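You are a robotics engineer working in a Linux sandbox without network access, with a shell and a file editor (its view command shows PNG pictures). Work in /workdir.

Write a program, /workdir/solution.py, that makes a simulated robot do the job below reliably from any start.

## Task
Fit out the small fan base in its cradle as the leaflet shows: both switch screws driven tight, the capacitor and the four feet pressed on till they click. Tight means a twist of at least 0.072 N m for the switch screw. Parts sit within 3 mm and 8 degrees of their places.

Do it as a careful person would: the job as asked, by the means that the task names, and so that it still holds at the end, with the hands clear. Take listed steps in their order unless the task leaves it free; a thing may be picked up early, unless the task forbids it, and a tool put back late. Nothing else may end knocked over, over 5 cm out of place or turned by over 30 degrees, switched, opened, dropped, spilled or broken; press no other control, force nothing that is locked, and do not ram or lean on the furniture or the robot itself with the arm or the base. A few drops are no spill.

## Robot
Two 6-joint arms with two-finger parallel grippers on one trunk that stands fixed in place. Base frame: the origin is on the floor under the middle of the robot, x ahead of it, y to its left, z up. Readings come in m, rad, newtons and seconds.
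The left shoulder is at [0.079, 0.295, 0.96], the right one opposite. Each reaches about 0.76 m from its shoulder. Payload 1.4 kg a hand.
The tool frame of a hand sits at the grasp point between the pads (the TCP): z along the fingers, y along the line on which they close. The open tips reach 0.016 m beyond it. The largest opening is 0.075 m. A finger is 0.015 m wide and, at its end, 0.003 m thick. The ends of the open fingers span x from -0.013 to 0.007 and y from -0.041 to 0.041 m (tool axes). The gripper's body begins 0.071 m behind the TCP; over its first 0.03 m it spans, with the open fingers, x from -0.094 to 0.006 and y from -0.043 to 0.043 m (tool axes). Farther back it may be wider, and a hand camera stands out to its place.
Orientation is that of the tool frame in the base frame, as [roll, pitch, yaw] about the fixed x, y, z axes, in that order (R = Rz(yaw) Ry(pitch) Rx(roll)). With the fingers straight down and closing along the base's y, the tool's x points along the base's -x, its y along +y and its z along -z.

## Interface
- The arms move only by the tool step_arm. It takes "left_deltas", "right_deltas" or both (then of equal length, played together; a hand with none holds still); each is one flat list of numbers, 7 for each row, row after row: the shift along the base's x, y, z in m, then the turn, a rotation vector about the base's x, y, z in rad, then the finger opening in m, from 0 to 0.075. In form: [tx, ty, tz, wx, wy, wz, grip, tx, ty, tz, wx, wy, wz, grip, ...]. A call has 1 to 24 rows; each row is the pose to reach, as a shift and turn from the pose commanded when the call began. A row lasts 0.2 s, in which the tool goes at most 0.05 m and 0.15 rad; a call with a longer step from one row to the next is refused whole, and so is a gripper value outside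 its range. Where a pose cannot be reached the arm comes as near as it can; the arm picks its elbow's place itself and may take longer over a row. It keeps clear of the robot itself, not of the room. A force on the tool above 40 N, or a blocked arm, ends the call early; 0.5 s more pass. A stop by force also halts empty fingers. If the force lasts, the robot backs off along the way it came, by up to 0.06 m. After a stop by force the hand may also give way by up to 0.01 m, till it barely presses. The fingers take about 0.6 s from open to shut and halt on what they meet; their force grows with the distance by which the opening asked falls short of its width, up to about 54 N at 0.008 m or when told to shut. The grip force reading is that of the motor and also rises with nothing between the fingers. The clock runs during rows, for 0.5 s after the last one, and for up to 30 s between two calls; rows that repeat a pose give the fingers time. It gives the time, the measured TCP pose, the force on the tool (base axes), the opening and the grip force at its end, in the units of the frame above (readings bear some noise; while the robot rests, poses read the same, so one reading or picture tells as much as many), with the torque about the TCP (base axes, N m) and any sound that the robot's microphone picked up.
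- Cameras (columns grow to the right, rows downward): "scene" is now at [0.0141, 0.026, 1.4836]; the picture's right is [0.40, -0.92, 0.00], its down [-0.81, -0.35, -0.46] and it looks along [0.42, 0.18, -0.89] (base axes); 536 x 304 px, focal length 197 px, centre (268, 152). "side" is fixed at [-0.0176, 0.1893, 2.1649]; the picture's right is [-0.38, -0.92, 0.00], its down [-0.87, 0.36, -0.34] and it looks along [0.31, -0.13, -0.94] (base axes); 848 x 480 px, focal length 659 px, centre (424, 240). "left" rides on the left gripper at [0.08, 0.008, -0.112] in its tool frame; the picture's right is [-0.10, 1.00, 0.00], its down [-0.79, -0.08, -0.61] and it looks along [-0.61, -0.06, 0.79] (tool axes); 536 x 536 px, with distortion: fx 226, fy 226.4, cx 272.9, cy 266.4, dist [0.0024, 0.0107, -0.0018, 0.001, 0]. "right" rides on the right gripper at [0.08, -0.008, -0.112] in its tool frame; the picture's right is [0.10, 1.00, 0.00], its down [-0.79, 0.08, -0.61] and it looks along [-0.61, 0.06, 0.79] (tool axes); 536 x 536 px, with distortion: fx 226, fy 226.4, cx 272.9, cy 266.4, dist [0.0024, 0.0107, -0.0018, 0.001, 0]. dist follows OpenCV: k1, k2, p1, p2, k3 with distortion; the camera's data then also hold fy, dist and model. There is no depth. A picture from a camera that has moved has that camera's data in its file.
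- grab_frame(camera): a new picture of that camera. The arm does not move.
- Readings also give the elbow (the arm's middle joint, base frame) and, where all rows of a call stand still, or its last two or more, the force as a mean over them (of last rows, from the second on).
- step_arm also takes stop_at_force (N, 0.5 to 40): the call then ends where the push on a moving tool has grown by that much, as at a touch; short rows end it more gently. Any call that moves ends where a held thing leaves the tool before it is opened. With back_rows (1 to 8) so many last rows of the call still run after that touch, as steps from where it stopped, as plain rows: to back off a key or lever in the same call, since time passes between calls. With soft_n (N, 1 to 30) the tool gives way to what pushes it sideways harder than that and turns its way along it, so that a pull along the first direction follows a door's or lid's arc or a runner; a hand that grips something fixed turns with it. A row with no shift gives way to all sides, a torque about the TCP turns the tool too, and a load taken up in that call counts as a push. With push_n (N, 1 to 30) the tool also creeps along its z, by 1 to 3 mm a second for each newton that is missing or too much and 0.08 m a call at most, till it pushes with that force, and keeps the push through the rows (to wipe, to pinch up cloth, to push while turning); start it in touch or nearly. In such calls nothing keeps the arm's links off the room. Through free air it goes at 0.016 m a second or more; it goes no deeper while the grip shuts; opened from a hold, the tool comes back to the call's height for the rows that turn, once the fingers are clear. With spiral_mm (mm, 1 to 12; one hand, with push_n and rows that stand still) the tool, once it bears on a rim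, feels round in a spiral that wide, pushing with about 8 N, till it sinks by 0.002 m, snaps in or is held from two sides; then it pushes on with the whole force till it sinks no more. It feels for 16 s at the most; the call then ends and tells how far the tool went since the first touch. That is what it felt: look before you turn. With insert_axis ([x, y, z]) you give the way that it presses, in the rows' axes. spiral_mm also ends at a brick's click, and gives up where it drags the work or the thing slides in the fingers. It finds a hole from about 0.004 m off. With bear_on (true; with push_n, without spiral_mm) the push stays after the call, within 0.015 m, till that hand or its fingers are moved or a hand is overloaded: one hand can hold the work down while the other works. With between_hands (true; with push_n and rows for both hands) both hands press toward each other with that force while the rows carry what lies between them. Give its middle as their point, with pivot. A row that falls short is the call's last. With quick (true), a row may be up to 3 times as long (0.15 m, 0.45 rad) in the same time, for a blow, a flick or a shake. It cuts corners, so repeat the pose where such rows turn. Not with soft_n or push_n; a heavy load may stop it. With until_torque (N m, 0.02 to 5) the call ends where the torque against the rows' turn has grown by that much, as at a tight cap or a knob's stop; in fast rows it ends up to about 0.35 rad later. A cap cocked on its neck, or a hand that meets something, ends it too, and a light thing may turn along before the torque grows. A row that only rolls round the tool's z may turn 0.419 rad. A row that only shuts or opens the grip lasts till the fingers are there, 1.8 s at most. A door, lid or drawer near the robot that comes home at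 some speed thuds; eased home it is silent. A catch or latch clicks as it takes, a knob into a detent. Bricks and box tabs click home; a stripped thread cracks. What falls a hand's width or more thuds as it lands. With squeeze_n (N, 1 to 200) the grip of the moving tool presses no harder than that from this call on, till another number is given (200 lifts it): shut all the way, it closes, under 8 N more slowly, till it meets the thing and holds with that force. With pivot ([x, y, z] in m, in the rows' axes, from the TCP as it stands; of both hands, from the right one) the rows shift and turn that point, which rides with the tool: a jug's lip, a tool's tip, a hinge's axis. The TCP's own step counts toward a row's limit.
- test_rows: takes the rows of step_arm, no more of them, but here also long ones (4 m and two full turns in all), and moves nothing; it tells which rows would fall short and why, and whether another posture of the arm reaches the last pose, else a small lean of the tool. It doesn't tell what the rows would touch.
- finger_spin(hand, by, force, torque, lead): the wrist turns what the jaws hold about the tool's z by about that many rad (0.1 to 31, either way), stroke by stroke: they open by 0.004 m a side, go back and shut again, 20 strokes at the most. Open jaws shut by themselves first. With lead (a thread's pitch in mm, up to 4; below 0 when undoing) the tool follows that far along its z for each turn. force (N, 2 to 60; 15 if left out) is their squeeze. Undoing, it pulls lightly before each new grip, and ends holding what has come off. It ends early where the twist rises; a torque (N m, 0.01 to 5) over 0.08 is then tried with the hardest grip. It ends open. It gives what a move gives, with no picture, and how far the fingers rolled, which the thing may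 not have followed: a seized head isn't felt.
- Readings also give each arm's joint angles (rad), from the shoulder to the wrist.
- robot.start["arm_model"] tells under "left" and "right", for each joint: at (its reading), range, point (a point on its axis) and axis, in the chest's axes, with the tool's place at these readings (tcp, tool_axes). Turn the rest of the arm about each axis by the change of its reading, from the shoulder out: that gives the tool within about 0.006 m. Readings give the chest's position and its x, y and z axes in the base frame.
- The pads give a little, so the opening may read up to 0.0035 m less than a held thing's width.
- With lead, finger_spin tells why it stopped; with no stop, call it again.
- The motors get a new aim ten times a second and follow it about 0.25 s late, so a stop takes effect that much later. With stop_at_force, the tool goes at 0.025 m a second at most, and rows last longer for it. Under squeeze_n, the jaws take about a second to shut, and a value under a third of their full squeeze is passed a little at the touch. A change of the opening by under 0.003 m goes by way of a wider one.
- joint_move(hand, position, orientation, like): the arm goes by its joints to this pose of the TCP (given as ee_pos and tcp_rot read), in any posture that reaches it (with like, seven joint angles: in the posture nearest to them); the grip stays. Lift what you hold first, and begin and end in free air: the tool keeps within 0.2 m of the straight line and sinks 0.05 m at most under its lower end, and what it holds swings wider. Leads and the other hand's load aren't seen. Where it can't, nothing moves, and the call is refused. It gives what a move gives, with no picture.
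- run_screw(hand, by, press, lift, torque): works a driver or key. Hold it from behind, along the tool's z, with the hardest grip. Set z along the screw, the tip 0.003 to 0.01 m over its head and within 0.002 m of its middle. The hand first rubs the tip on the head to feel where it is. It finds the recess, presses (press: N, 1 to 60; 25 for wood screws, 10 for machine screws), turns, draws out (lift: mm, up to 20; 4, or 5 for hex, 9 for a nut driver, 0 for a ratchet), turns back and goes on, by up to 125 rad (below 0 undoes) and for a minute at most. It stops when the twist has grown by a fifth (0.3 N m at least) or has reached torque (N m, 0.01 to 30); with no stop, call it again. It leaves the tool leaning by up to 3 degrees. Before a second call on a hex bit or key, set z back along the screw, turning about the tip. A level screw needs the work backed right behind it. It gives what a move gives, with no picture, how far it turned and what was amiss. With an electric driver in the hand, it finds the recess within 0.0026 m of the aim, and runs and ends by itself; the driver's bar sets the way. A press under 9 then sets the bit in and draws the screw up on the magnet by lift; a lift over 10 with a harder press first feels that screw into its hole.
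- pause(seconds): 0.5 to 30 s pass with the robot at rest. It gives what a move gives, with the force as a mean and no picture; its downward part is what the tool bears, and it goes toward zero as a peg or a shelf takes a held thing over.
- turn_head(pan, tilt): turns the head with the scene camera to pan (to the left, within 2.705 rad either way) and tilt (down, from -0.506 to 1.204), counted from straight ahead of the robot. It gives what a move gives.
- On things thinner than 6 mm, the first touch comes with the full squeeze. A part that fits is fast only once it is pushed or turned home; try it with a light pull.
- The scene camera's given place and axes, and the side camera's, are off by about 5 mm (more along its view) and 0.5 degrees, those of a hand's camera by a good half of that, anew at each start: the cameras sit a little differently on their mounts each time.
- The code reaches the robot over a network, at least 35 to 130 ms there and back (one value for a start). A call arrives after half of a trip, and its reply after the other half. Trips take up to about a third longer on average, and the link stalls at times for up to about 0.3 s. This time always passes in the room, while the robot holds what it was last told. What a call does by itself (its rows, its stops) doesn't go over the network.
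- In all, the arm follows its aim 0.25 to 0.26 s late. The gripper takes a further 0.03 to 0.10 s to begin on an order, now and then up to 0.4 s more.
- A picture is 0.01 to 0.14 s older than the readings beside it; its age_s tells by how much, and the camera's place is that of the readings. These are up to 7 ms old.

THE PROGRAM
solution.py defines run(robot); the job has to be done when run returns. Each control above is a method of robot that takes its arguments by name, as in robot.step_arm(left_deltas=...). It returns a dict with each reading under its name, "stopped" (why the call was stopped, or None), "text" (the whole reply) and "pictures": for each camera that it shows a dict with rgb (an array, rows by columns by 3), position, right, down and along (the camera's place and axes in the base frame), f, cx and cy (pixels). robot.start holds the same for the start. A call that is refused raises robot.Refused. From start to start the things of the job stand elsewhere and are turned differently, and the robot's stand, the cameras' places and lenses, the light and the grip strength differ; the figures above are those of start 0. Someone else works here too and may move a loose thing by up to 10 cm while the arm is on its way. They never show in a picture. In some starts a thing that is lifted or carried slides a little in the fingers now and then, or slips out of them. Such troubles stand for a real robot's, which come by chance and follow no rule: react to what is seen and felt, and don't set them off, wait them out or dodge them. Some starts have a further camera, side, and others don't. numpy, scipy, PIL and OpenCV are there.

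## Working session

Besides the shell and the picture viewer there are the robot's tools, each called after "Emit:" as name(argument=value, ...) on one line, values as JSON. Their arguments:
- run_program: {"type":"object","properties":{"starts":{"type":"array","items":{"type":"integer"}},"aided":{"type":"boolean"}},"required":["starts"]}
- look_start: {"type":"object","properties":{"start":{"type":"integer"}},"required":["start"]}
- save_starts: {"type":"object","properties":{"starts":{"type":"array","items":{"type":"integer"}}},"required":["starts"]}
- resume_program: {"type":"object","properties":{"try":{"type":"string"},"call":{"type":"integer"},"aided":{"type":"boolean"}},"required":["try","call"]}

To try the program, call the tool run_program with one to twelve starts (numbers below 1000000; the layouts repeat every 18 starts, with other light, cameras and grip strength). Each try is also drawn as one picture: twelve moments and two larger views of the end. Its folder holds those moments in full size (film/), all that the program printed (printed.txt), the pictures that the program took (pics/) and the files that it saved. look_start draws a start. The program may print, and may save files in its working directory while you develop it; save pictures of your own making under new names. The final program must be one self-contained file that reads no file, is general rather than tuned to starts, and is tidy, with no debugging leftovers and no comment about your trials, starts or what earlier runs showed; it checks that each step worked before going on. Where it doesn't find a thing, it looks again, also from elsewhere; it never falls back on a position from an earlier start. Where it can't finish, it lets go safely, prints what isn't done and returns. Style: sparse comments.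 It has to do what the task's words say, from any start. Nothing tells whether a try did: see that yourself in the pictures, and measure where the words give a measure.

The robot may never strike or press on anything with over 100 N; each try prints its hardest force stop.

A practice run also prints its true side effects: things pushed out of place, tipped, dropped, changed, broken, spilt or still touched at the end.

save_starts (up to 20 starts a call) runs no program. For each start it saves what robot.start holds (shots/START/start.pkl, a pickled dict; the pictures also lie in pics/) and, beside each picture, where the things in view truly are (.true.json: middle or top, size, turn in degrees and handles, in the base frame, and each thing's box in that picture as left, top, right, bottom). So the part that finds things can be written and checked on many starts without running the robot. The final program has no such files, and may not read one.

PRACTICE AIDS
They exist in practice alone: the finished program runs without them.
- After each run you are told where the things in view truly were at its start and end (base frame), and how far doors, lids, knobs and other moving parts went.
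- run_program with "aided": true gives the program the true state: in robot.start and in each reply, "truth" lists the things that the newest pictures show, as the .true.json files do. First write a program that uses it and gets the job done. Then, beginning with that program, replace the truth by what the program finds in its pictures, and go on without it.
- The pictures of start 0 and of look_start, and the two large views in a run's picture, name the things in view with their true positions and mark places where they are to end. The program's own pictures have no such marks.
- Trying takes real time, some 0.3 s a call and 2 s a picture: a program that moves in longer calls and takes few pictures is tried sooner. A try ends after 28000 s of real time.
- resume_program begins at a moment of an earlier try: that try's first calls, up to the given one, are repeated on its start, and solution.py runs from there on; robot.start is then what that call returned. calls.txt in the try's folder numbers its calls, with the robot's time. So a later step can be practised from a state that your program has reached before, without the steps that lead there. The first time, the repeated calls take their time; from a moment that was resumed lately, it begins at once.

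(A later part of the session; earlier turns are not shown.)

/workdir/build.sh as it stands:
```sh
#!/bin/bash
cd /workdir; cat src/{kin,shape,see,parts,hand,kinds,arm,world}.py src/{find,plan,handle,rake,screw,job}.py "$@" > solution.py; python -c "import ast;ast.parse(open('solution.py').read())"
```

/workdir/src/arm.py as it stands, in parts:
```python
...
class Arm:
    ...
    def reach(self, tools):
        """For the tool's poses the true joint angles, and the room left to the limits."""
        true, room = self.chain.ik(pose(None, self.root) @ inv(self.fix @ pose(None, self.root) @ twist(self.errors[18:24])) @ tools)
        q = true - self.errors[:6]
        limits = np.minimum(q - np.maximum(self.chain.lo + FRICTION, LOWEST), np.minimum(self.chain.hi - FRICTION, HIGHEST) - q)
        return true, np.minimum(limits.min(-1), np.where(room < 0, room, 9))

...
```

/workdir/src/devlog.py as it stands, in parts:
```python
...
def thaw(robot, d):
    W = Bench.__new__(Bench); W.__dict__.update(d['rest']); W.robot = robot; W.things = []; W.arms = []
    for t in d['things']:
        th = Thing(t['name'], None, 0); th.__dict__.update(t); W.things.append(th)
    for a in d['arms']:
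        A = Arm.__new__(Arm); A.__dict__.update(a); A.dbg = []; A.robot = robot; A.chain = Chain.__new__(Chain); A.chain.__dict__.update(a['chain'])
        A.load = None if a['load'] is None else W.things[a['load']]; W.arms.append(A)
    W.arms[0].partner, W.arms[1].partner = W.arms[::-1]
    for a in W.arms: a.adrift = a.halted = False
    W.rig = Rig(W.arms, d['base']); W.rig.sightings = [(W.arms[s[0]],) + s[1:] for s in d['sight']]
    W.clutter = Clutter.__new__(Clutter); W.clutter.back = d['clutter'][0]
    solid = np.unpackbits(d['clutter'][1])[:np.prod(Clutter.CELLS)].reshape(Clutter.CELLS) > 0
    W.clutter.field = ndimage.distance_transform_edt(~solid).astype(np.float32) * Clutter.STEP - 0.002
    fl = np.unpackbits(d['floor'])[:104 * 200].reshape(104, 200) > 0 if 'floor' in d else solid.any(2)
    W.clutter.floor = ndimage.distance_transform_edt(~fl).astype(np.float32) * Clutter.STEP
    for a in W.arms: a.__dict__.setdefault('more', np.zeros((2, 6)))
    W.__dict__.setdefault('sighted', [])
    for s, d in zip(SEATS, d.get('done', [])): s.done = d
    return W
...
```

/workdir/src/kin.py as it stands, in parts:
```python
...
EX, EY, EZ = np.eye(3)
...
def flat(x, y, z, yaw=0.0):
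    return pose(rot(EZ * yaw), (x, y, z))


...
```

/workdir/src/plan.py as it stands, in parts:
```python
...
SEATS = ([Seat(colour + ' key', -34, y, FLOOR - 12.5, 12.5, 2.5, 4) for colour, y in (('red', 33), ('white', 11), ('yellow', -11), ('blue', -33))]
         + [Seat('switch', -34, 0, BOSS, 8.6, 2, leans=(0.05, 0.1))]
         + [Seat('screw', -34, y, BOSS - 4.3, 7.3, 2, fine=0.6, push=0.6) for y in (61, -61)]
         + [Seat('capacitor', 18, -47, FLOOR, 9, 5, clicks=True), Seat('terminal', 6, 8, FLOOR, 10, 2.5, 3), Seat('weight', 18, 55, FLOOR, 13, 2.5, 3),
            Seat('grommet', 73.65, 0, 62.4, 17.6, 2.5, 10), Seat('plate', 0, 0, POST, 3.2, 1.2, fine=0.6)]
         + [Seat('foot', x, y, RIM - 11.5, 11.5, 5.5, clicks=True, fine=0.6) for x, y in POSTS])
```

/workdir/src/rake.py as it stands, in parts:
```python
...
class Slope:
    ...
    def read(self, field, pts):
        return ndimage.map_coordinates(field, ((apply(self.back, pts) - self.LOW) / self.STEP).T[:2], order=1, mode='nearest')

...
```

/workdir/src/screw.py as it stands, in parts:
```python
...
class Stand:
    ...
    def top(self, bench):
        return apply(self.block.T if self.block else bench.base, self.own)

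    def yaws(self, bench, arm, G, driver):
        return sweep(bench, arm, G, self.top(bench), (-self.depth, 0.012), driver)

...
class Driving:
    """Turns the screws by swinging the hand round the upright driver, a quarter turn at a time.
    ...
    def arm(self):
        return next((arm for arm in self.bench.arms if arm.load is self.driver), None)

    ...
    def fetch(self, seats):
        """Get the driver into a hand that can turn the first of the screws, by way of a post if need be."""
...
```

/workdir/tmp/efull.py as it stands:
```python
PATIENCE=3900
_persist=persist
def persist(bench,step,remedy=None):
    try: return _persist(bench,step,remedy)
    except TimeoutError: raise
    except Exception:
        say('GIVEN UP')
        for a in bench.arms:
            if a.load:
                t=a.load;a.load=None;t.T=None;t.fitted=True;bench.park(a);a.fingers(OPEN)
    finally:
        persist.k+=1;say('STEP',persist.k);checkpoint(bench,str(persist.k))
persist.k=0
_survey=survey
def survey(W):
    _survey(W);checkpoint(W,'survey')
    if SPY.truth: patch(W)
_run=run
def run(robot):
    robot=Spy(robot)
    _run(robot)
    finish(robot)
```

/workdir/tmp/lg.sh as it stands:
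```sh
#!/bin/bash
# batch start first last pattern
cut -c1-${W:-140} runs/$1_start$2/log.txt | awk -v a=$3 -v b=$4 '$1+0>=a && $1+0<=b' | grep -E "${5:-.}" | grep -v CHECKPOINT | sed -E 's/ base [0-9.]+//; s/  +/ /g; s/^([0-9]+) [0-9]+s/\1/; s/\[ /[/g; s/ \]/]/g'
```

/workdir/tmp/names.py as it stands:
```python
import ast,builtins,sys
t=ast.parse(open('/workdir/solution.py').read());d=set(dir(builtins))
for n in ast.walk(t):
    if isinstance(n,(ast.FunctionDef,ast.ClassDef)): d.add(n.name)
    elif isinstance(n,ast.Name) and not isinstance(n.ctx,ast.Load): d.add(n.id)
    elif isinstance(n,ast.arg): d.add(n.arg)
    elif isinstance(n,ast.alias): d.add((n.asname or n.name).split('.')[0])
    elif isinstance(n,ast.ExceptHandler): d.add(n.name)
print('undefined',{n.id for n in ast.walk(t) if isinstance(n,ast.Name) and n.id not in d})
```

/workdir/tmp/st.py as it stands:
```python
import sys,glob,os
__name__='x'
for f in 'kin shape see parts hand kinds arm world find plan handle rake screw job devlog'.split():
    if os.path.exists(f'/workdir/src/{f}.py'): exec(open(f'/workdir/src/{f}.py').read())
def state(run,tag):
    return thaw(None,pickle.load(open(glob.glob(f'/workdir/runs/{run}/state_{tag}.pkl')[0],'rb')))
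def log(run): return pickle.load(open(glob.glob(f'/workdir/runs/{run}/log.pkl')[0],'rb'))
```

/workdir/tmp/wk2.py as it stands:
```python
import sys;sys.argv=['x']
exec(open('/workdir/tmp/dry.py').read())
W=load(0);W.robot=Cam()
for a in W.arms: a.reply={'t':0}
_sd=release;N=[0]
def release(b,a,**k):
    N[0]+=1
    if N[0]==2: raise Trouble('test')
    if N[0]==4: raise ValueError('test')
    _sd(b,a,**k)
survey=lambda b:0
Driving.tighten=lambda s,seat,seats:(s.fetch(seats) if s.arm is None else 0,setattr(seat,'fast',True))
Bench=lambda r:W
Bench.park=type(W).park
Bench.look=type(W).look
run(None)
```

```bash
cd /workdir && sed -i "s/    for a in W.arms: a.__dict__.setdefault('more', np.zeros((2, 6)))/    for a in W.arms: a.__dict__.setdefault('more', np.zeros((2, 6))); a.__dict__.setdefault('tint_doubt', 0.4)/" src/devlog.py; cat > tmp/dch.py <<'EOF'
exec(open('/workdir/tmp/st.py').read())
class Dry: n=0;t=0;truth=None;log=sys.stdout
SPY=Dry()
class Stop(Exception): pass
for run in sorted(glob.glob('/workdir/runs/035_*')):
    r=os.path.basename(run)
    try: W=state(r,'10')
    except Exception as e: print(r,'none');continue
    D=Driving(W)
    def take(arm,G,yaw):
        print(r,int(r[9:])%18,'elbow %.2f'%arm.reach(flat(*D.block.top(W)-EZ*0.04,yaw)@G)[0][2],'yaws',len(D.block.yaws(W,arm,G,D.driver)),'was',[l.split('s ',1)[1][:40] for l in open(run+'/log.txt') if ' direct ' in l or ' first ' in l][:1]);raise Stop()
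    D.take=take
    try: D.fetch(SEATS[5:7])
    except Stop: pass
    except Exception as e: print(r,e)
EOF
cd tmp/dry; (time timeout 250 python ../wk2.py > wk2.txt 2>&1) 2>&1 | grep real & python ../dch.py; wait; grep -v "^[0-9]* 0s  " wk2.txt | cut -c1-130 | grep -v "gauge\|confirm\|take \|check\|IN " | tail -50
```

```text
0 0s direct right 70.0 0.1
035_start138 12 elbow 2.04 yaws 25 was ['direct left 63.0 0.1 [-20.1 -45.1]\n']
0 0s first right 70.0 0.1
035_start139 13 elbow 0.97 yaws 11 was []
0 0s first right 48.0 0.1
035_start140 14 elbow 1.60 yaws 25 was ['first right 48.0 0.1 [ 75.1 -44.9]\n']
0 0s first right 48.0 0.1
035_start141 15 elbow 1.41 yaws 21 was ['first right 48.0 0.1 [ 62. -38.]\n']
0 0s direct right 56.0 0.1
035_start142 16 elbow 1.94 yaws 31 was ['direct right 56.0 0.1 [ 76.5 -73.5]\n']
0 0s direct right 70.0 0.1
035_start143 17 elbow 1.69 yaws 17 was ['direct right 70.0 0.1 [ 17. -63.]\n']
0 0s first right 48.0 0.1
035_start144 0 elbow 1.17 yaws 16 was ['first right 48.0 0.1 [ 53.3 -21.7]\n']
0 0s direct left 63.0 0.082
035_start148 4 elbow 0.70 yaws 5 was ['direct left 63.0 0.1 [-35.4 -45.4]\n']
0 0s first right 48.0 0.1
035_start150 6 elbow 1.21 yaws 17 was ['first right 48.0 0.1 [ 58.3 -21.7]\n']
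0 0s first right 63.0 0.1
035_start151 7 elbow 1.00 yaws 11 was ['first right 70.0 0.1 [ 33.9 -21.1]\n']
0 0s first left 48.0 0.1
035_start153 9 elbow 1.41 yaws 21 was ['first left 48.0 0.1 [ 56.9 -43.1]\n']
0 0s first right 56.0 0.1
035_start154 10 elbow 1.07 yaws 13 was ['first right 56.0 0.1 [ 37. -23.]\n']
real	1m32.230s
24 0s EXC test
Beginning the step again: test
33 0s set down [ -0.   0. -11.] [0.43 0.38 0.75] []
33 0s move white key left cost 0.3 tilt 12 None 0.0 
43 0s EXC Traceback (most recent call last):
  File "<string>", line 26, in persist
  File "<string>", line 36, in <lambda>
  File "<string>", line 608, in fit_part
  File "<string>", line 583, in carry_out
  File "<string>", line 551, in insert
  File "/workdir/tmp/dry/../wk2.py", line 9, in release
    if N[0]==4: raise ValueError('test')
                ^^^^^^^^^^^^^^^^^^^^^^^^
ValueError: test

Beginning the step again: test
52 0s set down [ -0.   0. -11.] [0.43 0.38 0.75] []
52 0s move white key left cost 0.3 tilt 12 None 0.0 
64 0s move yellow key left cost 0.8 tilt 6 None 0.0 
76 0s move blue key left cost 0.7 tilt 0 None 0.0 
90 0s stroke screw right cost -4.8 slant 0.23 way -120 length 50 ['screw']
98 0s stroke screw right cost -5.2 slant 0.23 way -120 length 50 ['screw']
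108 0s raked screw 0 [ 104.9 -154.3] [ 0.67 -0.01  0.75] []
116 0s set down [ -0.1  -0.  -11. ] [0.43 0.   0.75] []
116 0s move switch left cost 0.6 tilt 6 None 0.0 
129 0s move screw right cost 9.3 tilt 48 0 0.0 
144 0s set down [ -0.1  -0.1 -11.1] [0.43 0.2  0.75] []
144 0s move screw left cost 1.0 tilt 0 None 0.0 
161 0s move screw right cost 4.3 tilt 42 None 0.0 
177 0s first right 48.0 0.1
182 0s relay [-56.  -81.   76.8] left 48.0 0.1
192 0s stood deep 45.1 yaw off home 26 []
199 0s relay back [-56.  -81.   76.8] right 48.0 0.1
209 0s stood deep 45.0 yaw off home 26 []
225 0s stood deep 45.1 yaw off home -0 []
225 0s move capacitor left cost 1.6 tilt 24 None 0.0 
239 0s push home capacitor left cost 0.9 tilt 30
248 0s move terminal left cost 0.7 tilt 18 None 0.0 
260 0s move weight left cost 4.4 tilt 36 None 0.0 
272 0s move grommet left cost 4.2 tilt 36 None 0.006666666666666667 
284 0s move plate left cost 1.5 tilt 18 None 0.0 
295 0s move foot left cost 2.0 tilt 30 None 0.0 
312 0s push home foot left cost 0.9 tilt 30
321 0s move foot right cost 4.8 tilt 48 None 0.0 
339 0s push home foot left cost 1.4 tilt 40
349 0s move foot left cost 0.6 tilt 24 None 0.0 
366 0s push home foot left cost 0.1 tilt 10
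375 0s move foot left cost 0.9 tilt 24 None 0.0 
392 0s push home foot left cost 0.2 tilt 20
All parts are fitted.
```

```bash
cd /workdir && ./build.sh src/devlog.py tmp/efull.py; python tmp/names.py; cp -r src bak/src_037
```

```text
undefined {'STATE'}
```

Emit:
run_program(starts=[160,161,163,164,165,166,167,169,170,171,172,175], aided=true)

```text
start 160: the program ran to its end; ended at 2756 s after 2350 calls; force stops 0; side effects: none; picture: runs/037_start160/film.png
truly, at the start (base frame, m): red piano key middle [0.623, -0.05, 0.753], turned 161.0 degrees; white piano key middle [0.395, 0.244, 0.753], turned 128.0 degrees; yellow piano key middle [0.408, -0.12, 0.753], turned -40.0 degrees; blue piano key middle [0.329, 0.243, 0.753], turned 7.0 degrees; piano switch middle [0.368, -0.017, 0.751], turned 98.0 degrees; ballast weight middle [0.593, -0.16, 0.749], turned 0.0 degrees; terminal block middle [0.399, -0.217, 0.747], turned 90.0 degrees; cord grommet middle [0.444, 0.185, 0.748], turned 42.0 degrees; vented base plate middle [0.533, 0.35, 0.755], turned 82.0 degrees; switch screw middle [0.297, 0.08, 0.748], turned -16.0 degrees; run capacitor middle [0.299, 0.004, 0.753], turned -117.0 degrees; push-in foot middle [0.313, -0.08, 0.752], turned -96.0 degrees; push-in foot middle [0.401, -0.295, 0.752], turned 150.0 degrees; push-in foot middle [0.338, -0.334, 0.752], turned -114.0 degrees; push-in foot middle [0.569, -0.097, 0.752], turned 73.0 degrees; parts block middle [0.48, -0.185, 0.75], turned -90.0 degrees
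truly, at the end (base frame, m): red piano key middle [0.481, 0.073, 0.78], turned 91.0 degrees; white piano key middle [0.481, 0.051, 0.78], turned 90.0 degrees; yellow piano key middle [0.481, 0.029, 0.78], turned -90.0 degrees; blue piano key middle [0.481, 0.007, 0.78], turned 90.0 degrees; piano switch middle [0.481, 0.04, 0.804], turned -89.0 degrees; ballast weight middle [0.533, 0.095, 0.788], turned -90.0 degrees; terminal block middle [0.521, 0.048, 0.786], turned 90.0 degrees; cord grommet middle [0.589, 0.041, 0.809], turned 90.0 degrees; vented base plate middle [0.515, 0.04, 0.823], turned -90.0 degrees; run capacitor middle [0.533, -0.007, 0.792], turned -90.0 degrees; push-in foot middle [0.571, 0.122, 0.82], turned 71.0 degrees; push-in foot middle [0.459, -0.041, 0.82], turned 13.0 degrees; push-in foot middle [0.571, -0.04, 0.82], turned -160.0 degrees; push-in foot middle [0.459, 0.121, 0.82], turned 88.0 degrees; motor rotor middle [0.39, 0.57, 0.805], turned -90.0 degrees; black bearing cap middle [0.305, 0.58, 0.745], turned -93.0 degrees
All parts are fitted.
calls 2350 pics 955 t 2756.0 cpu 161 MB 230

start 161: the program ran to its end; ended at 4328 s after 3902 calls; force stops 0; side effects: none; picture: runs/037_start161/film.png
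truly, at the start (base frame, m): red piano key middle [0.414, 0.36, 0.753], turned 26.0 degrees; white piano key middle [0.421, 0.065, 0.753], turned -130.0 degrees; yellow piano key middle [0.466, 0.302, 0.753], turned -177.0 degrees; blue piano key middle [0.351, 0.14, 0.753], turned -55.0 degrees; piano switch middle [0.395, -0.063, 0.751], turned 82.0 degrees; ballast weight middle [0.646, -0.154, 0.749], turned -179.0 degrees; terminal block middle [0.596, -0.114, 0.747], turned 98.0 degrees; cord grommet middle [0.419, 0.167, 0.748], turned 84.0 degrees; vented base plate middle [0.602, 0.277, 0.758], turned 66.0 degrees; switch screw middle [0.435, 0.166, 0.748], turned 65.0 degrees; switch screw middle [0.475, -0.087, 0.743], turned -170.0 degrees; run capacitor middle [0.568, -0.296, 0.753], turned 141.0 degrees; push-in foot middle [0.449, -0.156, 0.752], turned 12.0 degrees; push-in foot middle [0.448, -0.117, 0.752], turned -171.0 degrees; push-in foot middle [0.45, -0.26, 0.752], turned -140.0 degrees; push-in foot middle [0.378, -0.285, 0.752], turned 160.0 degrees
truly, at the end (base frame, m): red piano key middle [0.531, 0.074, 0.78], turned 90.0 degrees; white piano key middle [0.531, 0.051, 0.78], turned 90.0 degrees; yellow piano key middle [0.53, 0.029, 0.78], turned -90.0 degrees; blue piano key middle [0.53, 0.007, 0.78], turned 90.0 degrees; piano switch middle [0.531, 0.04, 0.804], turned 90.0 degrees; ballast weight middle [0.646, -0.154, 0.749], turned -179.0 degrees; terminal block middle [0.596, -0.114, 0.747], turned 98.0 degrees; cord grommet middle [0.419, 0.164, 0.748], turned 82.0 degrees; vented base plate middle [0.602, 0.277, 0.758], turned 66.0 degrees; run capacitor middle [0.568, -0.296, 0.753], turned 141.0 degrees; push-in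 foot middle [0.449, -0.156, 0.752], turned 12.0 degrees; push-in foot middle [0.448, -0.117, 0.752], turned -171.0 degrees; push-in foot middle [0.44, -0.262, 0.748], turned 178.0 degrees; push-in foot middle [0.378, -0.285, 0.752], turned 160.0 degrees; motor rotor middle [0.44, 0.57, 0.805], turned -90.0 degrees; black bearing cap middle [0.355, 0.58, 0.745], turned -93.0 degrees
Beginning the step again: the driver is not gripped
Beginning the step again: the driver does not go into its stand
Beginning the step again: the driver does not go into its stand
Stopped: the job takes too long
Not done: fit the capacitor, fit the terminal, fit the weight, fit the grommet, fit the plate, fit the foot, fit the foot, fit the foot, fit the foot, tighten a screw, put back the driver
calls 3902 pics 1657 t 4327.6 cpu 266 MB 269

start 163: the program ran to its end; ended at 2139 s after 1831 calls; force stops 0; side effects: none; picture: runs/037_start163/film.png
truly, at the start (base frame, m): red piano key middle [0.413, 0.35, 0.753], turned 64.0 degrees; white piano key middle [0.422, 0.197, 0.753], turned 118.0 degrees; yellow piano key middle [0.571, 0.272, 0.753], turned -116.0 degrees; blue piano key middle [0.363, 0.133, 0.753], turned -63.0 degrees; piano switch middle [0.394, 0.075, 0.751], turned -174.0 degrees; ballast weight middle [0.379, -0.046, 0.749], turned -136.0 degrees; terminal block middle [0.522, -0.189, 0.747], turned 178.0 degrees; cord grommet middle [0.661, 0.268, 0.748], turned 14.0 degrees; vented base plate middle [0.546, 0.429, 0.757], turned 102.0 degrees; switch screw middle [0.432, -0.037, 0.748], turned -21.0 degrees; switch screw middle [0.357, -0.161, 0.748], turned -177.0 degrees; run capacitor middle [0.651, -0.05, 0.753], turned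 -107.0 degrees; push-in foot middle [0.376, 0.288, 0.752], turned 122.0 degrees; push-in foot middle [0.425, -0.131, 0.752], turned 118.0 degrees; push-in foot middle [0.433, -0.202, 0.752], turned 71.0 degrees; push-in foot middle [0.453, 0.018, 0.752], turned -120.0 degrees
truly, at the end (base frame, m): red piano key middle [0.531, 0.173, 0.78], turned 90.0 degrees; white piano key middle [0.531, 0.151, 0.78], turned -90.0 degrees; yellow piano key middle [0.531, 0.129, 0.78], turned -90.0 degrees; blue piano key middle [0.531, 0.107, 0.78], turned 90.0 degrees; piano switch middle [0.531, 0.14, 0.804], turned 90.0 degrees; ballast weight middle [0.583, 0.195, 0.788], turned -90.0 degrees; terminal block middle [0.571, 0.148, 0.786], turned 90.0 degrees; cord grommet middle [0.639, 0.14, 0.809], turned 90.0 degrees; vented base plate middle [0.565, 0.141, 0.823], turned -90.0 degrees; run capacitor middle [0.583, 0.093, 0.792], turned 90.0 degrees; push-in foot middle [0.509, 0.221, 0.82], turned -46.0 degrees; push-in foot middle [0.621, 0.221, 0.82], turned 147.0 degrees; push-in foot middle [0.621, 0.059, 0.82], turned 99.0 degrees; push-in foot middle [0.509, 0.059, 0.82], turned -104.0 degrees; rocker switch middle [0.42, -0.468, 0.755], turned -95.0 degrees; motor rotor middle [0.44, 0.67, 0.805], turned -90.0 degrees
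All parts are fitted.
calls 1831 pics 711 t 2138.9 cpu 120 MB 216

start 164: the program ran to its end; ended at 2056 s after 1953 calls; force stops 0; side effects: none; picture: runs/037_start164/film.png
truly, at the start (base frame, m): red piano key middle [0.333, 0.214, 0.753], turned 179.0 degrees; white piano key middle [0.138, 0.537, 0.753], turned -44.0 degrees; yellow piano key middle [0.176, 0.432, 0.753], turned 179.0 degrees; blue piano key middle [0.303, 0.35, 0.753], turned 175.0 degrees; piano switch middle [0.402, 0.262, 0.751], turned -45.0 degrees; ballast weight middle [0.609, 0.367, 0.749], turned -165.0 degrees; terminal block middle [0.559, 0.103, 0.747], turned 112.0 degrees; cord grommet middle [0.309, 0.486, 0.748], turned 149.0 degrees; vented base plate middle [0.248, 0.639, 0.757], turned 67.0 degrees; switch screw middle [0.421, 0.134, 0.748], turned 177.0 degrees; run capacitor middle [0.506, 0.179, 0.753], turned -127.0 degrees; push-in foot middle [0.534, 0.509, 0.752], turned -157.0 degrees; push-in foot middle [0.481, 0.568, 0.752], turned -120.0 degrees; push-in foot middle [0.655, 0.331, 0.752], turned -86.0 degrees; push-in foot middle [0.488, 0.098, 0.752], turned 150.0 degrees; small fan base middle [0.442, 0.428, 0.787], turned -45.0 degrees
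truly, at the end (base frame, m): red piano key middle [0.394, 0.427, 0.78], turned 135.0 degrees; white piano key middle [0.41, 0.411, 0.78], turned 135.0 degrees; yellow piano key middle [0.425, 0.396, 0.78], turned 135.0 degrees; blue piano key middle [0.441, 0.38, 0.78], turned 135.0 degrees; piano switch middle [0.417, 0.404, 0.804], turned -45.0 degrees; ballast weight middle [0.415, 0.479, 0.788], turned 135.0 degrees; terminal block middle [0.44, 0.438, 0.786], turned 135.0 degrees; cord grommet middle [0.493, 0.48, 0.809], turned 135.0 degrees; vented base plate middle [0.442, 0.428, 0.823], turned -45.0 degrees; run capacitor middle [0.488, 0.407, 0.792], turned 135.0 degrees; push-in foot middle [0.345, 0.445, 0.82], turned 112.0 degrees; push-in foot middle [0.538, 0.41, 0.82], turned -137.0 degrees; push-in foot middle [0.459, 0.331, 0.82], turned -44.0 degrees; push-in foot middle [0.424, 0.525, 0.82], turned 29.0 degrees; plate rest middle [0.29, 0.594, 0.746], turned -45.0 degrees; small fan base middle [0.442, 0.428, 0.787], turned -45.0 degrees
All parts are fitted.
calls 1953 pics 798 t 2056.4 cpu 102 MB 218

start 165: the program ran to its end; ended at 2485 s after 2059 calls; force stops 0; side effects: none; picture: runs/037_start165/film.png
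truly, at the start (base frame, m): red piano key middle [0.298, 0.251, 0.753], turned 95.0 degrees; white piano key middle [0.307, 0.197, 0.753], turned -82.0 degrees; yellow piano key middle [0.325, -0.027, 0.753], turned -177.0 degrees; blue piano key middle [0.32, 0.145, 0.753], turned 89.0 degrees; piano switch middle [0.392, 0.007, 0.751], turned -81.0 degrees; ballast weight middle [0.599, -0.039, 0.749], turned -23.0 degrees; terminal block middle [0.38, -0.175, 0.747], turned 23.0 degrees; cord grommet middle [0.317, 0.407, 0.748], turned -38.0 degrees; vented base plate middle [0.493, 0.448, 0.755], turned 123.0 degrees; switch screw middle [0.324, -0.189, 0.748], turned 158.0 degrees; switch screw middle [0.542, -0.041, 0.748], turned -126.0 degrees; run capacitor middle [0.333, -0.115, 0.753], turned -46.0 degrees; push-in foot middle [0.618, 0.076, 0.752], turned 57.0 degrees; push-in foot middle [0.607, -0.105, 0.752], turned -174.0 degrees; push-in foot middle [0.318, 0.039, 0.752], turned -156.0 degrees; push-in foot middle [0.468, -0.194, 0.752], turned 149.0 degrees
truly, at the end (base frame, m): red piano key middle [0.481, 0.173, 0.78], turned 90.0 degrees; white piano key middle [0.481, 0.151, 0.78], turned 90.0 degrees; yellow piano key middle [0.481, 0.129, 0.78], turned -89.0 degrees; blue piano key middle [0.481, 0.107, 0.78], turned -90.0 degrees; piano switch middle [0.48, 0.14, 0.804], turned 90.0 degrees; ballast weight middle [0.533, 0.195, 0.788], turned -90.0 degrees; terminal block middle [0.521, 0.148, 0.786], turned 90.0 degrees; cord grommet middle [0.588, 0.14, 0.809], turned -89.0 degrees; vented base plate middle [0.515, 0.141, 0.823], turned 90.0 degrees; run capacitor middle [0.533, 0.093, 0.792], turned 90.0 degrees; push-in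 foot middle [0.571, 0.221, 0.82], turned -12.0 degrees; push-in foot middle [0.571, 0.059, 0.82], turned -129.0 degrees; push-in foot middle [0.459, 0.221, 0.82], turned -143.0 degrees; push-in foot middle [0.459, 0.059, 0.82], turned 5.0 degrees; motor rotor middle [0.39, 0.67, 0.805], turned -90.0 degrees; rocker switch middle [0.37, -0.468, 0.755], turned -95.0 degrees
Beginning the step again: the driver cannot be put back
All parts are fitted.
calls 2059 pics 787 t 2485.4 cpu 150 MB 238

start 166: the program ran to its end; ended at 3383 s after 2654 calls; force stops 0; side effects: none; picture: runs/037_start166/film.png
truly, at the start (base frame, m): red piano key middle [0.646, 0.252, 0.753], turned 4.0 degrees; white piano key middle [0.42, 0.395, 0.753], turned -124.0 degrees; yellow piano key middle [0.631, 0.076, 0.753], turned 22.0 degrees; blue piano key middle [0.296, 0.19, 0.753], turned -41.0 degrees; piano switch middle [0.392, 0.127, 0.751], turned 84.0 degrees; ballast weight middle [0.561, -0.06, 0.749], turned -170.0 degrees; terminal block middle [0.361, -0.157, 0.747], turned -112.0 degrees; cord grommet middle [0.315, 0.372, 0.748], turned -44.0 degrees; vented base plate middle [0.553, 0.364, 0.758], turned 1.0 degrees; switch screw middle [0.388, -0.224, 0.748], turned -117.0 degrees; switch screw middle [0.313, -0.138, 0.748], turned 140.0 degrees; run capacitor middle [0.389, -0.071, 0.753], turned -11.0 degrees; push-in foot middle [0.385, -0.016, 0.752], turned -21.0 degrees; push-in foot middle [0.305, 0.071, 0.752], turned 106.0 degrees; push-in foot middle [0.595, 0.007, 0.752], turned -16.0 degrees; push-in foot middle [0.635, 0.015, 0.752], turned 102.0 degrees
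truly, at the end (base frame, m): red piano key middle [0.481, 0.174, 0.78], turned -90.0 degrees; white piano key middle [0.481, 0.152, 0.78], turned -90.0 degrees; yellow piano key middle [0.481, 0.129, 0.78], turned -90.0 degrees; blue piano key middle [0.481, 0.107, 0.78], turned 90.0 degrees; piano switch middle [0.48, 0.14, 0.804], turned -90.0 degrees; ballast weight middle [0.533, 0.196, 0.788], turned 90.0 degrees; terminal block middle [0.521, 0.149, 0.786], turned -90.0 degrees; cord grommet middle [0.588, 0.141, 0.809], turned -89.0 degrees; vented base plate middle [0.514, 0.141, 0.823], turned -90.0 degrees; run capacitor middle [0.532, 0.094, 0.792], turned 89.0 degrees; push-in foot middle [0.57, 0.06, 0.82], turned -101.0 degrees; push-in foot middle [0.57, 0.222, 0.82], turned 135.0 degrees; push-in foot middle [0.458, 0.06, 0.82], turned 168.0 degrees; push-in foot middle [0.458, 0.222, 0.82], turned 19.0 degrees; motor rotor middle [0.39, 0.67, 0.805], turned -90.0 degrees; rocker switch middle [0.37, -0.468, 0.755], turned -95.0 degrees
All parts are fitted.
calls 2654 pics 1038 t 3383.2 cpu 322 MB 251

start 167: the program ran to its end; ended at 3039 s after 2609 calls; force stops 0; side effects: none; picture: runs/037_start167/film.png
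truly, at the start (base frame, m): red piano key middle [0.506, 0.254, 0.753], turned 124.0 degrees; white piano key middle [0.49, 0.091, 0.753], turned 10.0 degrees; yellow piano key middle [0.49, 0.342, 0.753], turned 132.0 degrees; blue piano key middle [0.413, 0.096, 0.753], turned 68.0 degrees; piano switch middle [0.456, -0.043, 0.751], turned -93.0 degrees; ballast weight middle [0.672, -0.138, 0.749], turned 15.0 degrees; terminal block middle [0.739, -0.114, 0.747], turned 70.0 degrees; cord grommet middle [0.575, 0.178, 0.748], turned -82.0 degrees; vented base plate middle [0.631, 0.324, 0.757], turned -104.0 degrees; switch screw middle [0.503, -0.053, 0.748], turned -37.0 degrees; switch screw middle [0.409, -0.004, 0.748], turned 78.0 degrees; run capacitor middle [0.469, -0.198, 0.753], turned -96.0 degrees; push-in foot middle [0.423, -0.166, 0.752], turned 76.0 degrees; push-in foot middle [0.489, -0.317, 0.752], turned 5.0 degrees; push-in foot middle [0.434, -0.296, 0.752], turned -3.0 degrees; push-in foot middle [0.525, -0.264, 0.752], turned -104.0 degrees
truly, at the end (base frame, m): red piano key middle [0.581, 0.073, 0.78], turned 90.0 degrees; white piano key middle [0.581, 0.051, 0.78], turned 90.0 degrees; yellow piano key middle [0.581, 0.029, 0.78], turned 90.0 degrees; blue piano key middle [0.581, 0.007, 0.78], turned 90.0 degrees; piano switch middle [0.581, 0.04, 0.804], turned -91.0 degrees; ballast weight middle [0.633, 0.094, 0.788], turned 90.0 degrees; terminal block middle [0.621, 0.048, 0.786], turned 90.0 degrees; cord grommet middle [0.688, 0.039, 0.809], turned 90.0 degrees; vented base plate middle [0.615, 0.04, 0.823], turned -91.0 degrees; run capacitor middle [0.633, -0.007, 0.792], turned -91.0 degrees; push-in foot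 middle [0.671, 0.121, 0.82], turned 107.0 degrees; push-in foot middle [0.67, -0.041, 0.82], turned 20.0 degrees; push-in foot middle [0.558, -0.041, 0.82], turned -2.0 degrees; push-in foot middle [0.559, 0.121, 0.82], turned -148.0 degrees; black bearing cap middle [0.405, 0.58, 0.745], turned -93.0 degrees; motor rotor middle [0.49, 0.57, 0.805], turned -90.0 degrees
All parts are fitted.
calls 2609 pics 1082 t 3038.8 cpu 204 MB 255

start 169: the program ran to its end; ended at 3915 s after 3077 calls; force stops 0; side effects: none; picture: runs/037_start169/film.png
truly, at the start (base frame, m): red piano key middle [0.48, 0.19, 0.753], turned 59.0 degrees; white piano key middle [0.496, 0.32, 0.753], turned 17.0 degrees; yellow piano key middle [0.405, 0.006, 0.753], turned -47.0 degrees; blue piano key middle [0.406, 0.376, 0.753], turned -66.0 degrees; piano switch middle [0.457, 0.027, 0.751], turned -84.0 degrees; ballast weight middle [0.692, -0.054, 0.749], turned -2.0 degrees; terminal block middle [0.511, -0.066, 0.747], turned 55.0 degrees; cord grommet middle [0.433, 0.176, 0.748], turned -18.0 degrees; vented base plate middle [0.633, 0.397, 0.758], turned -104.0 degrees; switch screw middle [0.38, 0.117, 0.748], turned -125.0 degrees; switch screw middle [0.397, -0.04, 0.748], turned -150.0 degrees; run capacitor middle [0.472, -0.219, 0.753], turned 81.0 degrees; push-in foot middle [0.456, -0.082, 0.752], turned -31.0 degrees; push-in foot middle [0.739, -0.009, 0.752], turned 105.0 degrees; push-in foot middle [0.684, -0.013, 0.748], turned 56.0 degrees; push-in foot middle [0.683, -0.175, 0.75], turned 119.0 degrees
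truly, at the end (base frame, m): red piano key middle [0.581, 0.173, 0.78], turned -90.0 degrees; white piano key middle [0.581, 0.15, 0.78], turned 90.0 degrees; yellow piano key middle [0.581, 0.128, 0.78], turned -90.0 degrees; blue piano key middle [0.581, 0.106, 0.78], turned -90.0 degrees; piano switch middle [0.581, 0.139, 0.804], turned 90.0 degrees; ballast weight middle [0.697, -0.035, 0.749], turned -58.0 degrees; terminal block middle [0.511, -0.066, 0.747], turned 55.0 degrees; cord grommet middle [0.433, 0.176, 0.748], turned -18.0 degrees; vented base plate middle [0.633, 0.397, 0.758], turned -104.0 degrees; run capacitor middle [0.476, -0.155, 0.752], turned 4.0 degrees; push-in foot middle [0.429, -0.039, 0.752], turned 75.0 degrees; push-in foot middle [0.627, -0.048, 0.75], turned 155.0 degrees; push-in foot middle [0.684, -0.007, 0.748], turned 68.0 degrees; push-in foot middle [0.683, -0.175, 0.75], turned 119.0 degrees; brass thumb nut middle [0.455, 0.575, 0.745], turned -95.0 degrees; black bearing cap middle [0.405, 0.68, 0.745], turned -93.0 degrees
Beginning the step again: the capacitor does not go in
Beginning the step again: the capacitor does not go in
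Stopped: the job takes too long
Not done: fit the capacitor, fit the terminal, fit the weight, fit the grommet, fit the plate, fit the foot, fit the foot, fit the foot, fit the foot
calls 3077 pics 1207 t 3915.0 cpu 257 MB 245

start 170: the program ran to its end; ended at 2370 s after 2038 calls; force stops 0; side effects: none; picture: runs/037_start170/film.png
truly, at the start (base frame, m): red piano key middle [0.436, 0.052, 0.753], turned -31.0 degrees; white piano key middle [0.438, 0.113, 0.753], turned -21.0 degrees; yellow piano key middle [0.355, 0.331, 0.753], turned 119.0 degrees; blue piano key middle [0.383, 0.388, 0.753], turned 147.0 degrees; piano switch middle [0.341, -0.003, 0.751], turned 88.0 degrees; ballast weight middle [0.652, -0.031, 0.749], turned 127.0 degrees; terminal block middle [0.375, -0.162, 0.747], turned -101.0 degrees; cord grommet middle [0.389, 0.226, 0.748], turned 75.0 degrees; vented base plate middle [0.614, 0.36, 0.758], turned 97.0 degrees; switch screw middle [0.344, 0.145, 0.748], turned -144.0 degrees; switch screw middle [0.405, -0.145, 0.743], turned -23.0 degrees; run capacitor middle [0.438, -0.044, 0.753], turned -46.0 degrees; push-in foot middle [0.419, -0.256, 0.752], turned -16.0 degrees; push-in foot middle [0.403, 0.182, 0.752], turned 167.0 degrees; push-in foot middle [0.387, 0.062, 0.752], turned -152.0 degrees; push-in foot middle [0.596, -0.018, 0.752], turned 77.0 degrees
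truly, at the end (base frame, m): red piano key middle [0.53, 0.174, 0.78], turned -90.0 degrees; white piano key middle [0.531, 0.152, 0.78], turned 90.0 degrees; yellow piano key middle [0.531, 0.13, 0.78], turned 90.0 degrees; blue piano key middle [0.531, 0.108, 0.78], turned -90.0 degrees; piano switch middle [0.53, 0.14, 0.804], turned -90.0 degrees; ballast weight middle [0.582, 0.196, 0.788], turned 90.0 degrees; terminal block middle [0.571, 0.149, 0.786], turned -90.0 degrees; cord grommet middle [0.638, 0.141, 0.809], turned 90.0 degrees; vented base plate middle [0.565, 0.141, 0.823], turned 90.0 degrees; switch screw middle [0.531, 0.201, 0.792], turned -102.0 degrees; switch screw middle [0.531, 0.079, 0.792], turned 0.0 degrees; run capacitor middle [0.583, 0.093, 0.792], turned -90.0 degrees; push-in foot middle [0.509, 0.059, 0.82], turned -77.0 degrees; push-in foot middle [0.509, 0.221, 0.82], turned 1.0 degrees; push-in foot middle [0.621, 0.222, 0.82], turned 132.0 degrees; push-in foot middle [0.621, 0.06, 0.82], turned 47.0 degrees
Beginning the step again: the driver cannot be put back
All parts are fitted.
calls 2038 pics 808 t 2370.1 cpu 119 MB 264

start 171: the program ran to its end; ended at 2045 s after 1773 calls; force stops 0; side effects: none; picture: runs/037_start171/film.png
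truly, at the start (base frame, m): red piano key middle [0.372, 0.319, 0.753], turned 9.0 degrees; white piano key middle [0.242, 0.302, 0.753], turned -16.0 degrees; yellow piano key middle [0.326, 0.398, 0.753], turned 47.0 degrees; blue piano key middle [0.21, 0.444, 0.753], turned 174.0 degrees; piano switch middle [0.28, 0.371, 0.751], turned -52.0 degrees; ballast weight middle [0.555, 0.428, 0.749], turned -49.0 degrees; terminal block middle [0.512, 0.459, 0.747], turned 48.0 degrees; cord grommet middle [0.137, 0.526, 0.748], turned 132.0 degrees; vented base plate middle [0.174, 0.73, 0.756], turned 16.0 degrees; switch screw middle [0.395, 0.263, 0.748], turned 43.0 degrees; run capacitor middle [0.412, 0.174, 0.753], turned -153.0 degrees; push-in foot middle [0.337, 0.237, 0.752], turned -106.0 degrees; push-in foot middle [0.507, 0.112, 0.752], turned 114.0 degrees; push-in foot middle [0.569, 0.482, 0.752], turned -174.0 degrees; push-in foot middle [0.606, 0.313, 0.752], turned 177.0 degrees; plate rest middle [0.219, 0.665, 0.746], turned -45.0 degrees
truly, at the end (base frame, m): red piano key middle [0.323, 0.498, 0.78], turned -45.0 degrees; white piano key middle [0.339, 0.482, 0.78], turned -45.0 degrees; yellow piano key middle [0.354, 0.467, 0.78], turned 135.0 degrees; blue piano key middle [0.369, 0.451, 0.78], turned -45.0 degrees; piano switch middle [0.346, 0.475, 0.804], turned 135.0 degrees; ballast weight middle [0.344, 0.55, 0.788], turned -45.0 degrees; terminal block middle [0.369, 0.509, 0.786], turned 135.0 degrees; cord grommet middle [0.423, 0.55, 0.809], turned -45.0 degrees; vented base plate middle [0.37, 0.499, 0.823], turned 134.0 degrees; run capacitor middle [0.417, 0.478, 0.792], turned -45.0 degrees; push-in foot middle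 [0.353, 0.596, 0.82], turned 58.0 degrees; push-in foot middle [0.467, 0.481, 0.82], turned 159.0 degrees; push-in foot middle [0.274, 0.517, 0.82], turned -38.0 degrees; push-in foot middle [0.388, 0.402, 0.82], turned -33.0 degrees; small fan base middle [0.371, 0.499, 0.787], turned -45.0 degrees; plate rest middle [0.22, 0.664, 0.746], turned -45.0 degrees
All parts are fitted.
calls 1773 pics 699 t 2045.0 cpu 103 MB 213

start 172: the program ran to its end; ended at 2478 s after 2129 calls; force stops 2, the hardest at 40 N; side effects: none; picture: runs/037_start172/film.png
truly, at the start (base frame, m): red piano key middle [0.513, 0.042, 0.753], turned 90.0 degrees; white piano key middle [0.514, 0.319, 0.753], turned -73.0 degrees; yellow piano key middle [0.436, -0.188, 0.753], turned 144.0 degrees; blue piano key middle [0.418, 0.291, 0.753], turned 11.0 degrees; piano switch middle [0.465, 0.025, 0.751], turned -94.0 degrees; ballast weight middle [0.68, -0.083, 0.749], turned 120.0 degrees; terminal block middle [0.497, -0.079, 0.747], turned -141.0 degrees; cord grommet middle [0.459, 0.241, 0.748], turned 0.0 degrees; vented base plate middle [0.656, 0.363, 0.758], turned -76.0 degrees; switch screw middle [0.389, -0.209, 0.748], turned -66.0 degrees; switch screw middle [0.49, -0.131, 0.748], turned 28.0 degrees; run capacitor middle [0.406, 0.024, 0.753], turned 88.0 degrees; push-in foot middle [0.554, -0.04, 0.752], turned 137.0 degrees; push-in foot middle [0.489, -0.181, 0.752], turned 176.0 degrees; push-in foot middle [0.418, -0.088, 0.752], turned -146.0 degrees; push-in foot middle [0.571, -0.242, 0.752], turned 107.0 degrees
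truly, at the end (base frame, m): red piano key middle [0.582, 0.123, 0.78], turned 90.0 degrees; white piano key middle [0.582, 0.101, 0.78], turned -90.0 degrees; yellow piano key middle [0.581, 0.079, 0.78], turned -90.0 degrees; blue piano key middle [0.581, 0.057, 0.78], turned 90.0 degrees; piano switch middle [0.581, 0.09, 0.804], turned -90.0 degrees; ballast weight middle [0.633, 0.145, 0.788], turned 90.0 degrees; terminal block middle [0.621, 0.098, 0.786], turned -90.0 degrees; cord grommet middle [0.689, 0.09, 0.809], turned 89.0 degrees; vented base plate middle [0.616, 0.09, 0.823], turned -90.0 degrees; run capacitor middle [0.633, 0.043, 0.792], turned 90.0 degrees; push-in foot middle [0.671, 0.009, 0.82], turned -48.0 degrees; push-in foot middle [0.671, 0.171, 0.82], turned -141.0 degrees; push-in foot middle [0.559, 0.171, 0.82], turned 123.0 degrees; push-in foot middle [0.559, 0.009, 0.82], turned 180.0 degrees; black bearing cap middle [0.405, 0.63, 0.745], turned -93.0 degrees; motor rotor middle [0.49, 0.62, 0.805], turned -90.0 degrees
All parts are fitted.
calls 2129 pics 831 t 2478.3 cpu 147 MB 224

start 175: the program ran to its end; ended at 2571 s after 2517 calls; force stops 1, the hardest at 40 N; side effects: none; picture: runs/037_start175/film.png
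truly, at the start (base frame, m): red piano key middle [0.465, 0.442, 0.753], turned -52.0 degrees; white piano key middle [0.483, 0.17, 0.753], turned 56.0 degrees; yellow piano key middle [0.713, 0.278, 0.753], turned -75.0 degrees; blue piano key middle [0.547, 0.276, 0.753], turned -44.0 degrees; piano switch middle [0.474, 0.062, 0.751], turned -86.0 degrees; ballast weight middle [0.721, -0.022, 0.749], turned -72.0 degrees; terminal block middle [0.443, -0.116, 0.747], turned 3.0 degrees; cord grommet middle [0.466, 0.382, 0.748], turned 26.0 degrees; vented base plate middle [0.608, 0.396, 0.758], turned 9.0 degrees; switch screw middle [0.533, -0.201, 0.748], turned -90.0 degrees; run capacitor middle [0.381, 0.169, 0.753], turned 45.0 degrees; push-in foot middle [0.491, 0.256, 0.752], turned 46.0 degrees; push-in foot middle [0.667, -0.014, 0.752], turned -26.0 degrees; push-in foot middle [0.453, -0.156, 0.752], turned -151.0 degrees; push-in foot middle [0.405, 0.019, 0.752], turned -19.0 degrees; fuse base middle [0.47, -0.405, 0.753], turned -92.0 degrees
truly, at the end (base frame, m): red piano key middle [0.581, 0.174, 0.78], turned -90.0 degrees; white piano key middle [0.581, 0.152, 0.78], turned -90.0 degrees; yellow piano key middle [0.58, 0.13, 0.78], turned -90.0 degrees; blue piano key middle [0.581, 0.108, 0.78], turned -90.0 degrees; piano switch middle [0.583, 0.141, 0.805], turned -90.0 degrees; ballast weight middle [0.633, 0.196, 0.788], turned -90.0 degrees; terminal block middle [0.62, 0.149, 0.786], turned 90.0 degrees; cord grommet middle [0.688, 0.141, 0.809], turned 90.0 degrees; vented base plate middle [0.614, 0.393, 0.758], turned 7.0 degrees; run capacitor middle [0.633, 0.094, 0.792], turned 90.0 degrees; push-in foot middle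 [0.559, 0.222, 0.82], turned 31.0 degrees; push-in foot middle [0.671, 0.06, 0.82], turned -87.0 degrees; push-in foot middle [0.559, 0.06, 0.82], turned 163.0 degrees; push-in foot middle [0.671, 0.222, 0.82], turned -21.0 degrees; black bearing cap middle [0.405, 0.68, 0.745], turned -93.0 degrees; rocker switch middle [0.47, -0.468, 0.755], turned -95.0 degrees
Beginning the step again: the screw is out of reach
Beginning the step again: the screw is out of reach
Beginning the step again: the screw is out of reach
Beginning the step again: the driver is not to be found
Beginning the step again: the screw is out of reach
Beginning the step again: the screw is out of reach
Beginning the step again: the plate does not go in
Beginning the step again: the plate does not go in
Beginning the step again: the plate does not go in
Not done: fit the screw, fit the plate, tighten a screw, tighten a screw, put back the driver
calls 2517 pics 945 t 2570.5 cpu 160 MB 221
```

```bash
cd /workdir; W=150 tmp/lg.sh 037 161 0 4000 "STEP|EXC|TIGHT|first|direct|relay|stood|take driver|!!|move|DROP|take" | awk 'NR>20' | head -70
```

```text
262 take screw left q2 1.50 slack 9 room 4 off 0.7 [0.7 0.3 0.2 -3.4 5.5 5.] gap 0.0 of 9.0
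264 move screw left cost 3.6 tilt 30 None 0.0 
270 move screw left cost 4.4 tilt 20 None 0.0 rough
272 move screw left cost 3.7 tilt 3 None 0.0 rough
287 take screw left q2 1.91 slack 6 room 0 off 0.7 [0.5 -0.4 0.1 -6.5 14.9 -1.8] gap 7.6 of 9.1
301 move screw left cost 11.8 tilt 4 1 0.0 
312 take screw left q2 1.65 slack 9 room 4 off 0.4 [-0.5 -0.1 -0.1 -3.1 2.7 3.] gap 7.6 of 9.0
323 move screw left cost 8.5 tilt 32 0 0.0 
334 take screw left q2 1.33 slack 9 room 4 off 0.9 [-0.7 -0.1 0.4 -2.8 -3.6 0.4] gap 7.6 of 9.0
344 move screw left cost 1.1 tilt 0 None 0.0 
359 take screw left q2 1.34 slack 24 room 12 off 0.6 [-0.4 0.3 -0.3 6. 9.5 1.2] gap 7.6 of 9.0
396 STEP 8
396 move screw right cost 12.5 tilt 44 0 0.0 
426 take screw right q2 1.79 slack 9 room 3 off 0.7 [0.5 0. 0.4 4.7 13.1 1.5] gap 7.8 of 9.0
437 move screw right cost 2.3 tilt 24 None 0.0 
440 move screw right cost 13.8 tilt 4 1 0.0 
449 take screw right q2 1.70 slack 9 room 4 off 1.0 [-0.3 0.5 -0.6 6.6 -3.1 5.4] gap 7.6 of 9.0
463 move screw right cost 13.0 tilt 4 1 0.0 
476 take screw right q2 1.64 slack 9 room 4 off 0.8 [0.8 0.1 0.3 -0.1 7.4 -0.2] gap 7.6 of 9.0
486 move screw right cost 9.8 tilt 32 0 0.0 
523 take screw right q2 1.91 slack 9 room 4 off 2.4 [0.9 1.6 -1. -5.2 6.5 -4.7] gap 7.6 of 9.0
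535 move screw right cost 2.3 tilt 24 None 0.0 
543 take screw right q2 1.98 slack 24 room 12 off 0.8 [0.3 0.4 -0.6 0. -7.5 0.7] gap 7.6 of 9.0
625 STEP 9
625 STEP 10
625 direct right 70.0 0.1
636 take driver right off 0.9 gap 20.9 [([0.66, -0.278, 0.812], -82.0, 1)]
1080 relay [-56. 81. 76.8] left 48.0 0.1
1193 stood deep 24.9 yaw off home 122 [([0.566, 0.117, 0.8], -78.0, 72)]
1200 EXC the driver is not in its stand
1200 relay [-56. 81. 76.8] left 48.0 0.1
1206 EXC the driver is not in its stand
1219 move driver left cost 2.2 tilt 33 None 0.0 rough
1263 EXC the driver is not gripped
1270 move driver right cost 2.5 tilt 40 None 0.0 rough
1317 EXC the driver is not gripped
1317 EXC the driver is not gripped
1383 move driver right cost 2.7 tilt 42 None 0.0 rough
1425 take driver right q2 0.73 slack 6 room 3 off 1.1 [-0.4 0.5 1. 12.8 -50.7 4.7] gap 16.3 of 23.0
1429 !! step_arm stopped in row 3 (right hand): the held thing left the tool; the commanded pose is now the measured one
1429 DROPPED
1482 move driver left cost 0.7 tilt 17 None 0.0 
1496 take driver left q2 1.43 slack 9 room 3 off 5.0 [5.3 -0.2 -5.2 -1.9 7.7 -2.3] gap 32.2 of 23.0
1498 move driver right cost 1.4 tilt 4 None 0.0 
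1534 take driver right q2 1.05 slack 9 room 1 off 2.4 [-2.7 -1.7 -2.1 -4.5 -16.3 -1.5] gap 20.9 of 23.0
1546 EXC the driver is not gripped
1550 move driver right cost 2.2 tilt 38 None 0.0 rough
1560 take driver right q2 1.75 slack 24 room 8 off 0.6 [0.3 -0.1 0.8 -7.2 -9. 6.5] gap 20.9 of 22.4
1577 move driver right cost 2.2 tilt 36 None 0.0 rough
1587 take driver right q2 1.75 slack 24 room 7 off 1.0 [0.1 -0.5 -1.3 -1.4 -5.6 2.1] gap 21.2 of 22.6
1604 move driver right cost 1.0 tilt 32 None 0.0 
1630 take driver right q2 1.82 slack 9 room 3 off 5.8 [2.4 -0.4 -7.9 7.4 9.4 -10.] gap 32.2 of 23.0
1632 move driver right cost 2.2 tilt 2 None 0.0 rough
1639 take driver right q2 1.85 slack 24 room 9 off 0.9 [-1.2 -0.6 -0.6 -0.3 -21.1 -0.6] gap 20.7 of 22.4
1656 EXC the driver is not gripped
1660 move driver right cost 2.2 tilt 36 None 0.0 rough
1679 take driver right q2 1.79 slack 24 room 7 off 0.7 [-0.8 -0.3 -0.9 -1.6 -4.5 -6.7] gap 20.9 of 22.4
1695 move driver right cost 2.8 tilt 33 None 0.0 
1717 take driver right q2 1.63 slack 9 room 2 off 8.7 [9.3 1.3 -8.1 -5.3 13.8 9.2] gap 32.0 of 23.0
1719 move driver right cost 2.2 tilt 33 None 0.0 rough
1746 take driver right q2 1.75 slack 24 room 9 off 1.1 [0.7 -1.2 -0.7 -5.6 19.8 0.3] gap 20.9 of 23.1
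1761 move driver right cost 0.2 tilt 19 None 0.0 
1787 take driver right q2 1.89 slack 9 room 4 off 6.0 [2.2 0.1 -8.1 -10.1 28.9 -4.] gap 31.7 of 23.0
1789 EXC the driver is not gripped
1795 move driver left cost 2.2 tilt 41 None 0.0 rough
1819 take driver left q2 1.41 slack 24 room 8 off 0.7 [-0.1 -0.1 0.3 11.2 40. -1.9] gap 20.7 of 22.7
1836 move driver right cost 0.7 tilt 34 None 0.0 
1861 take driver right q2 2.05 slack 9 room 4 off 2.5 [4.2 -0.1 1.2 -4.9 4.9 12.] gap 20.9 of 23.0
1892 take driver right q2 0.97 slack 9 room 3 off 2.6 [0.2 -1. -3.7 7.4 9.9 2.] gap 20.9 of 23.4
1894 relay [-56. -81. 76.8] left 48.0 0.1
```

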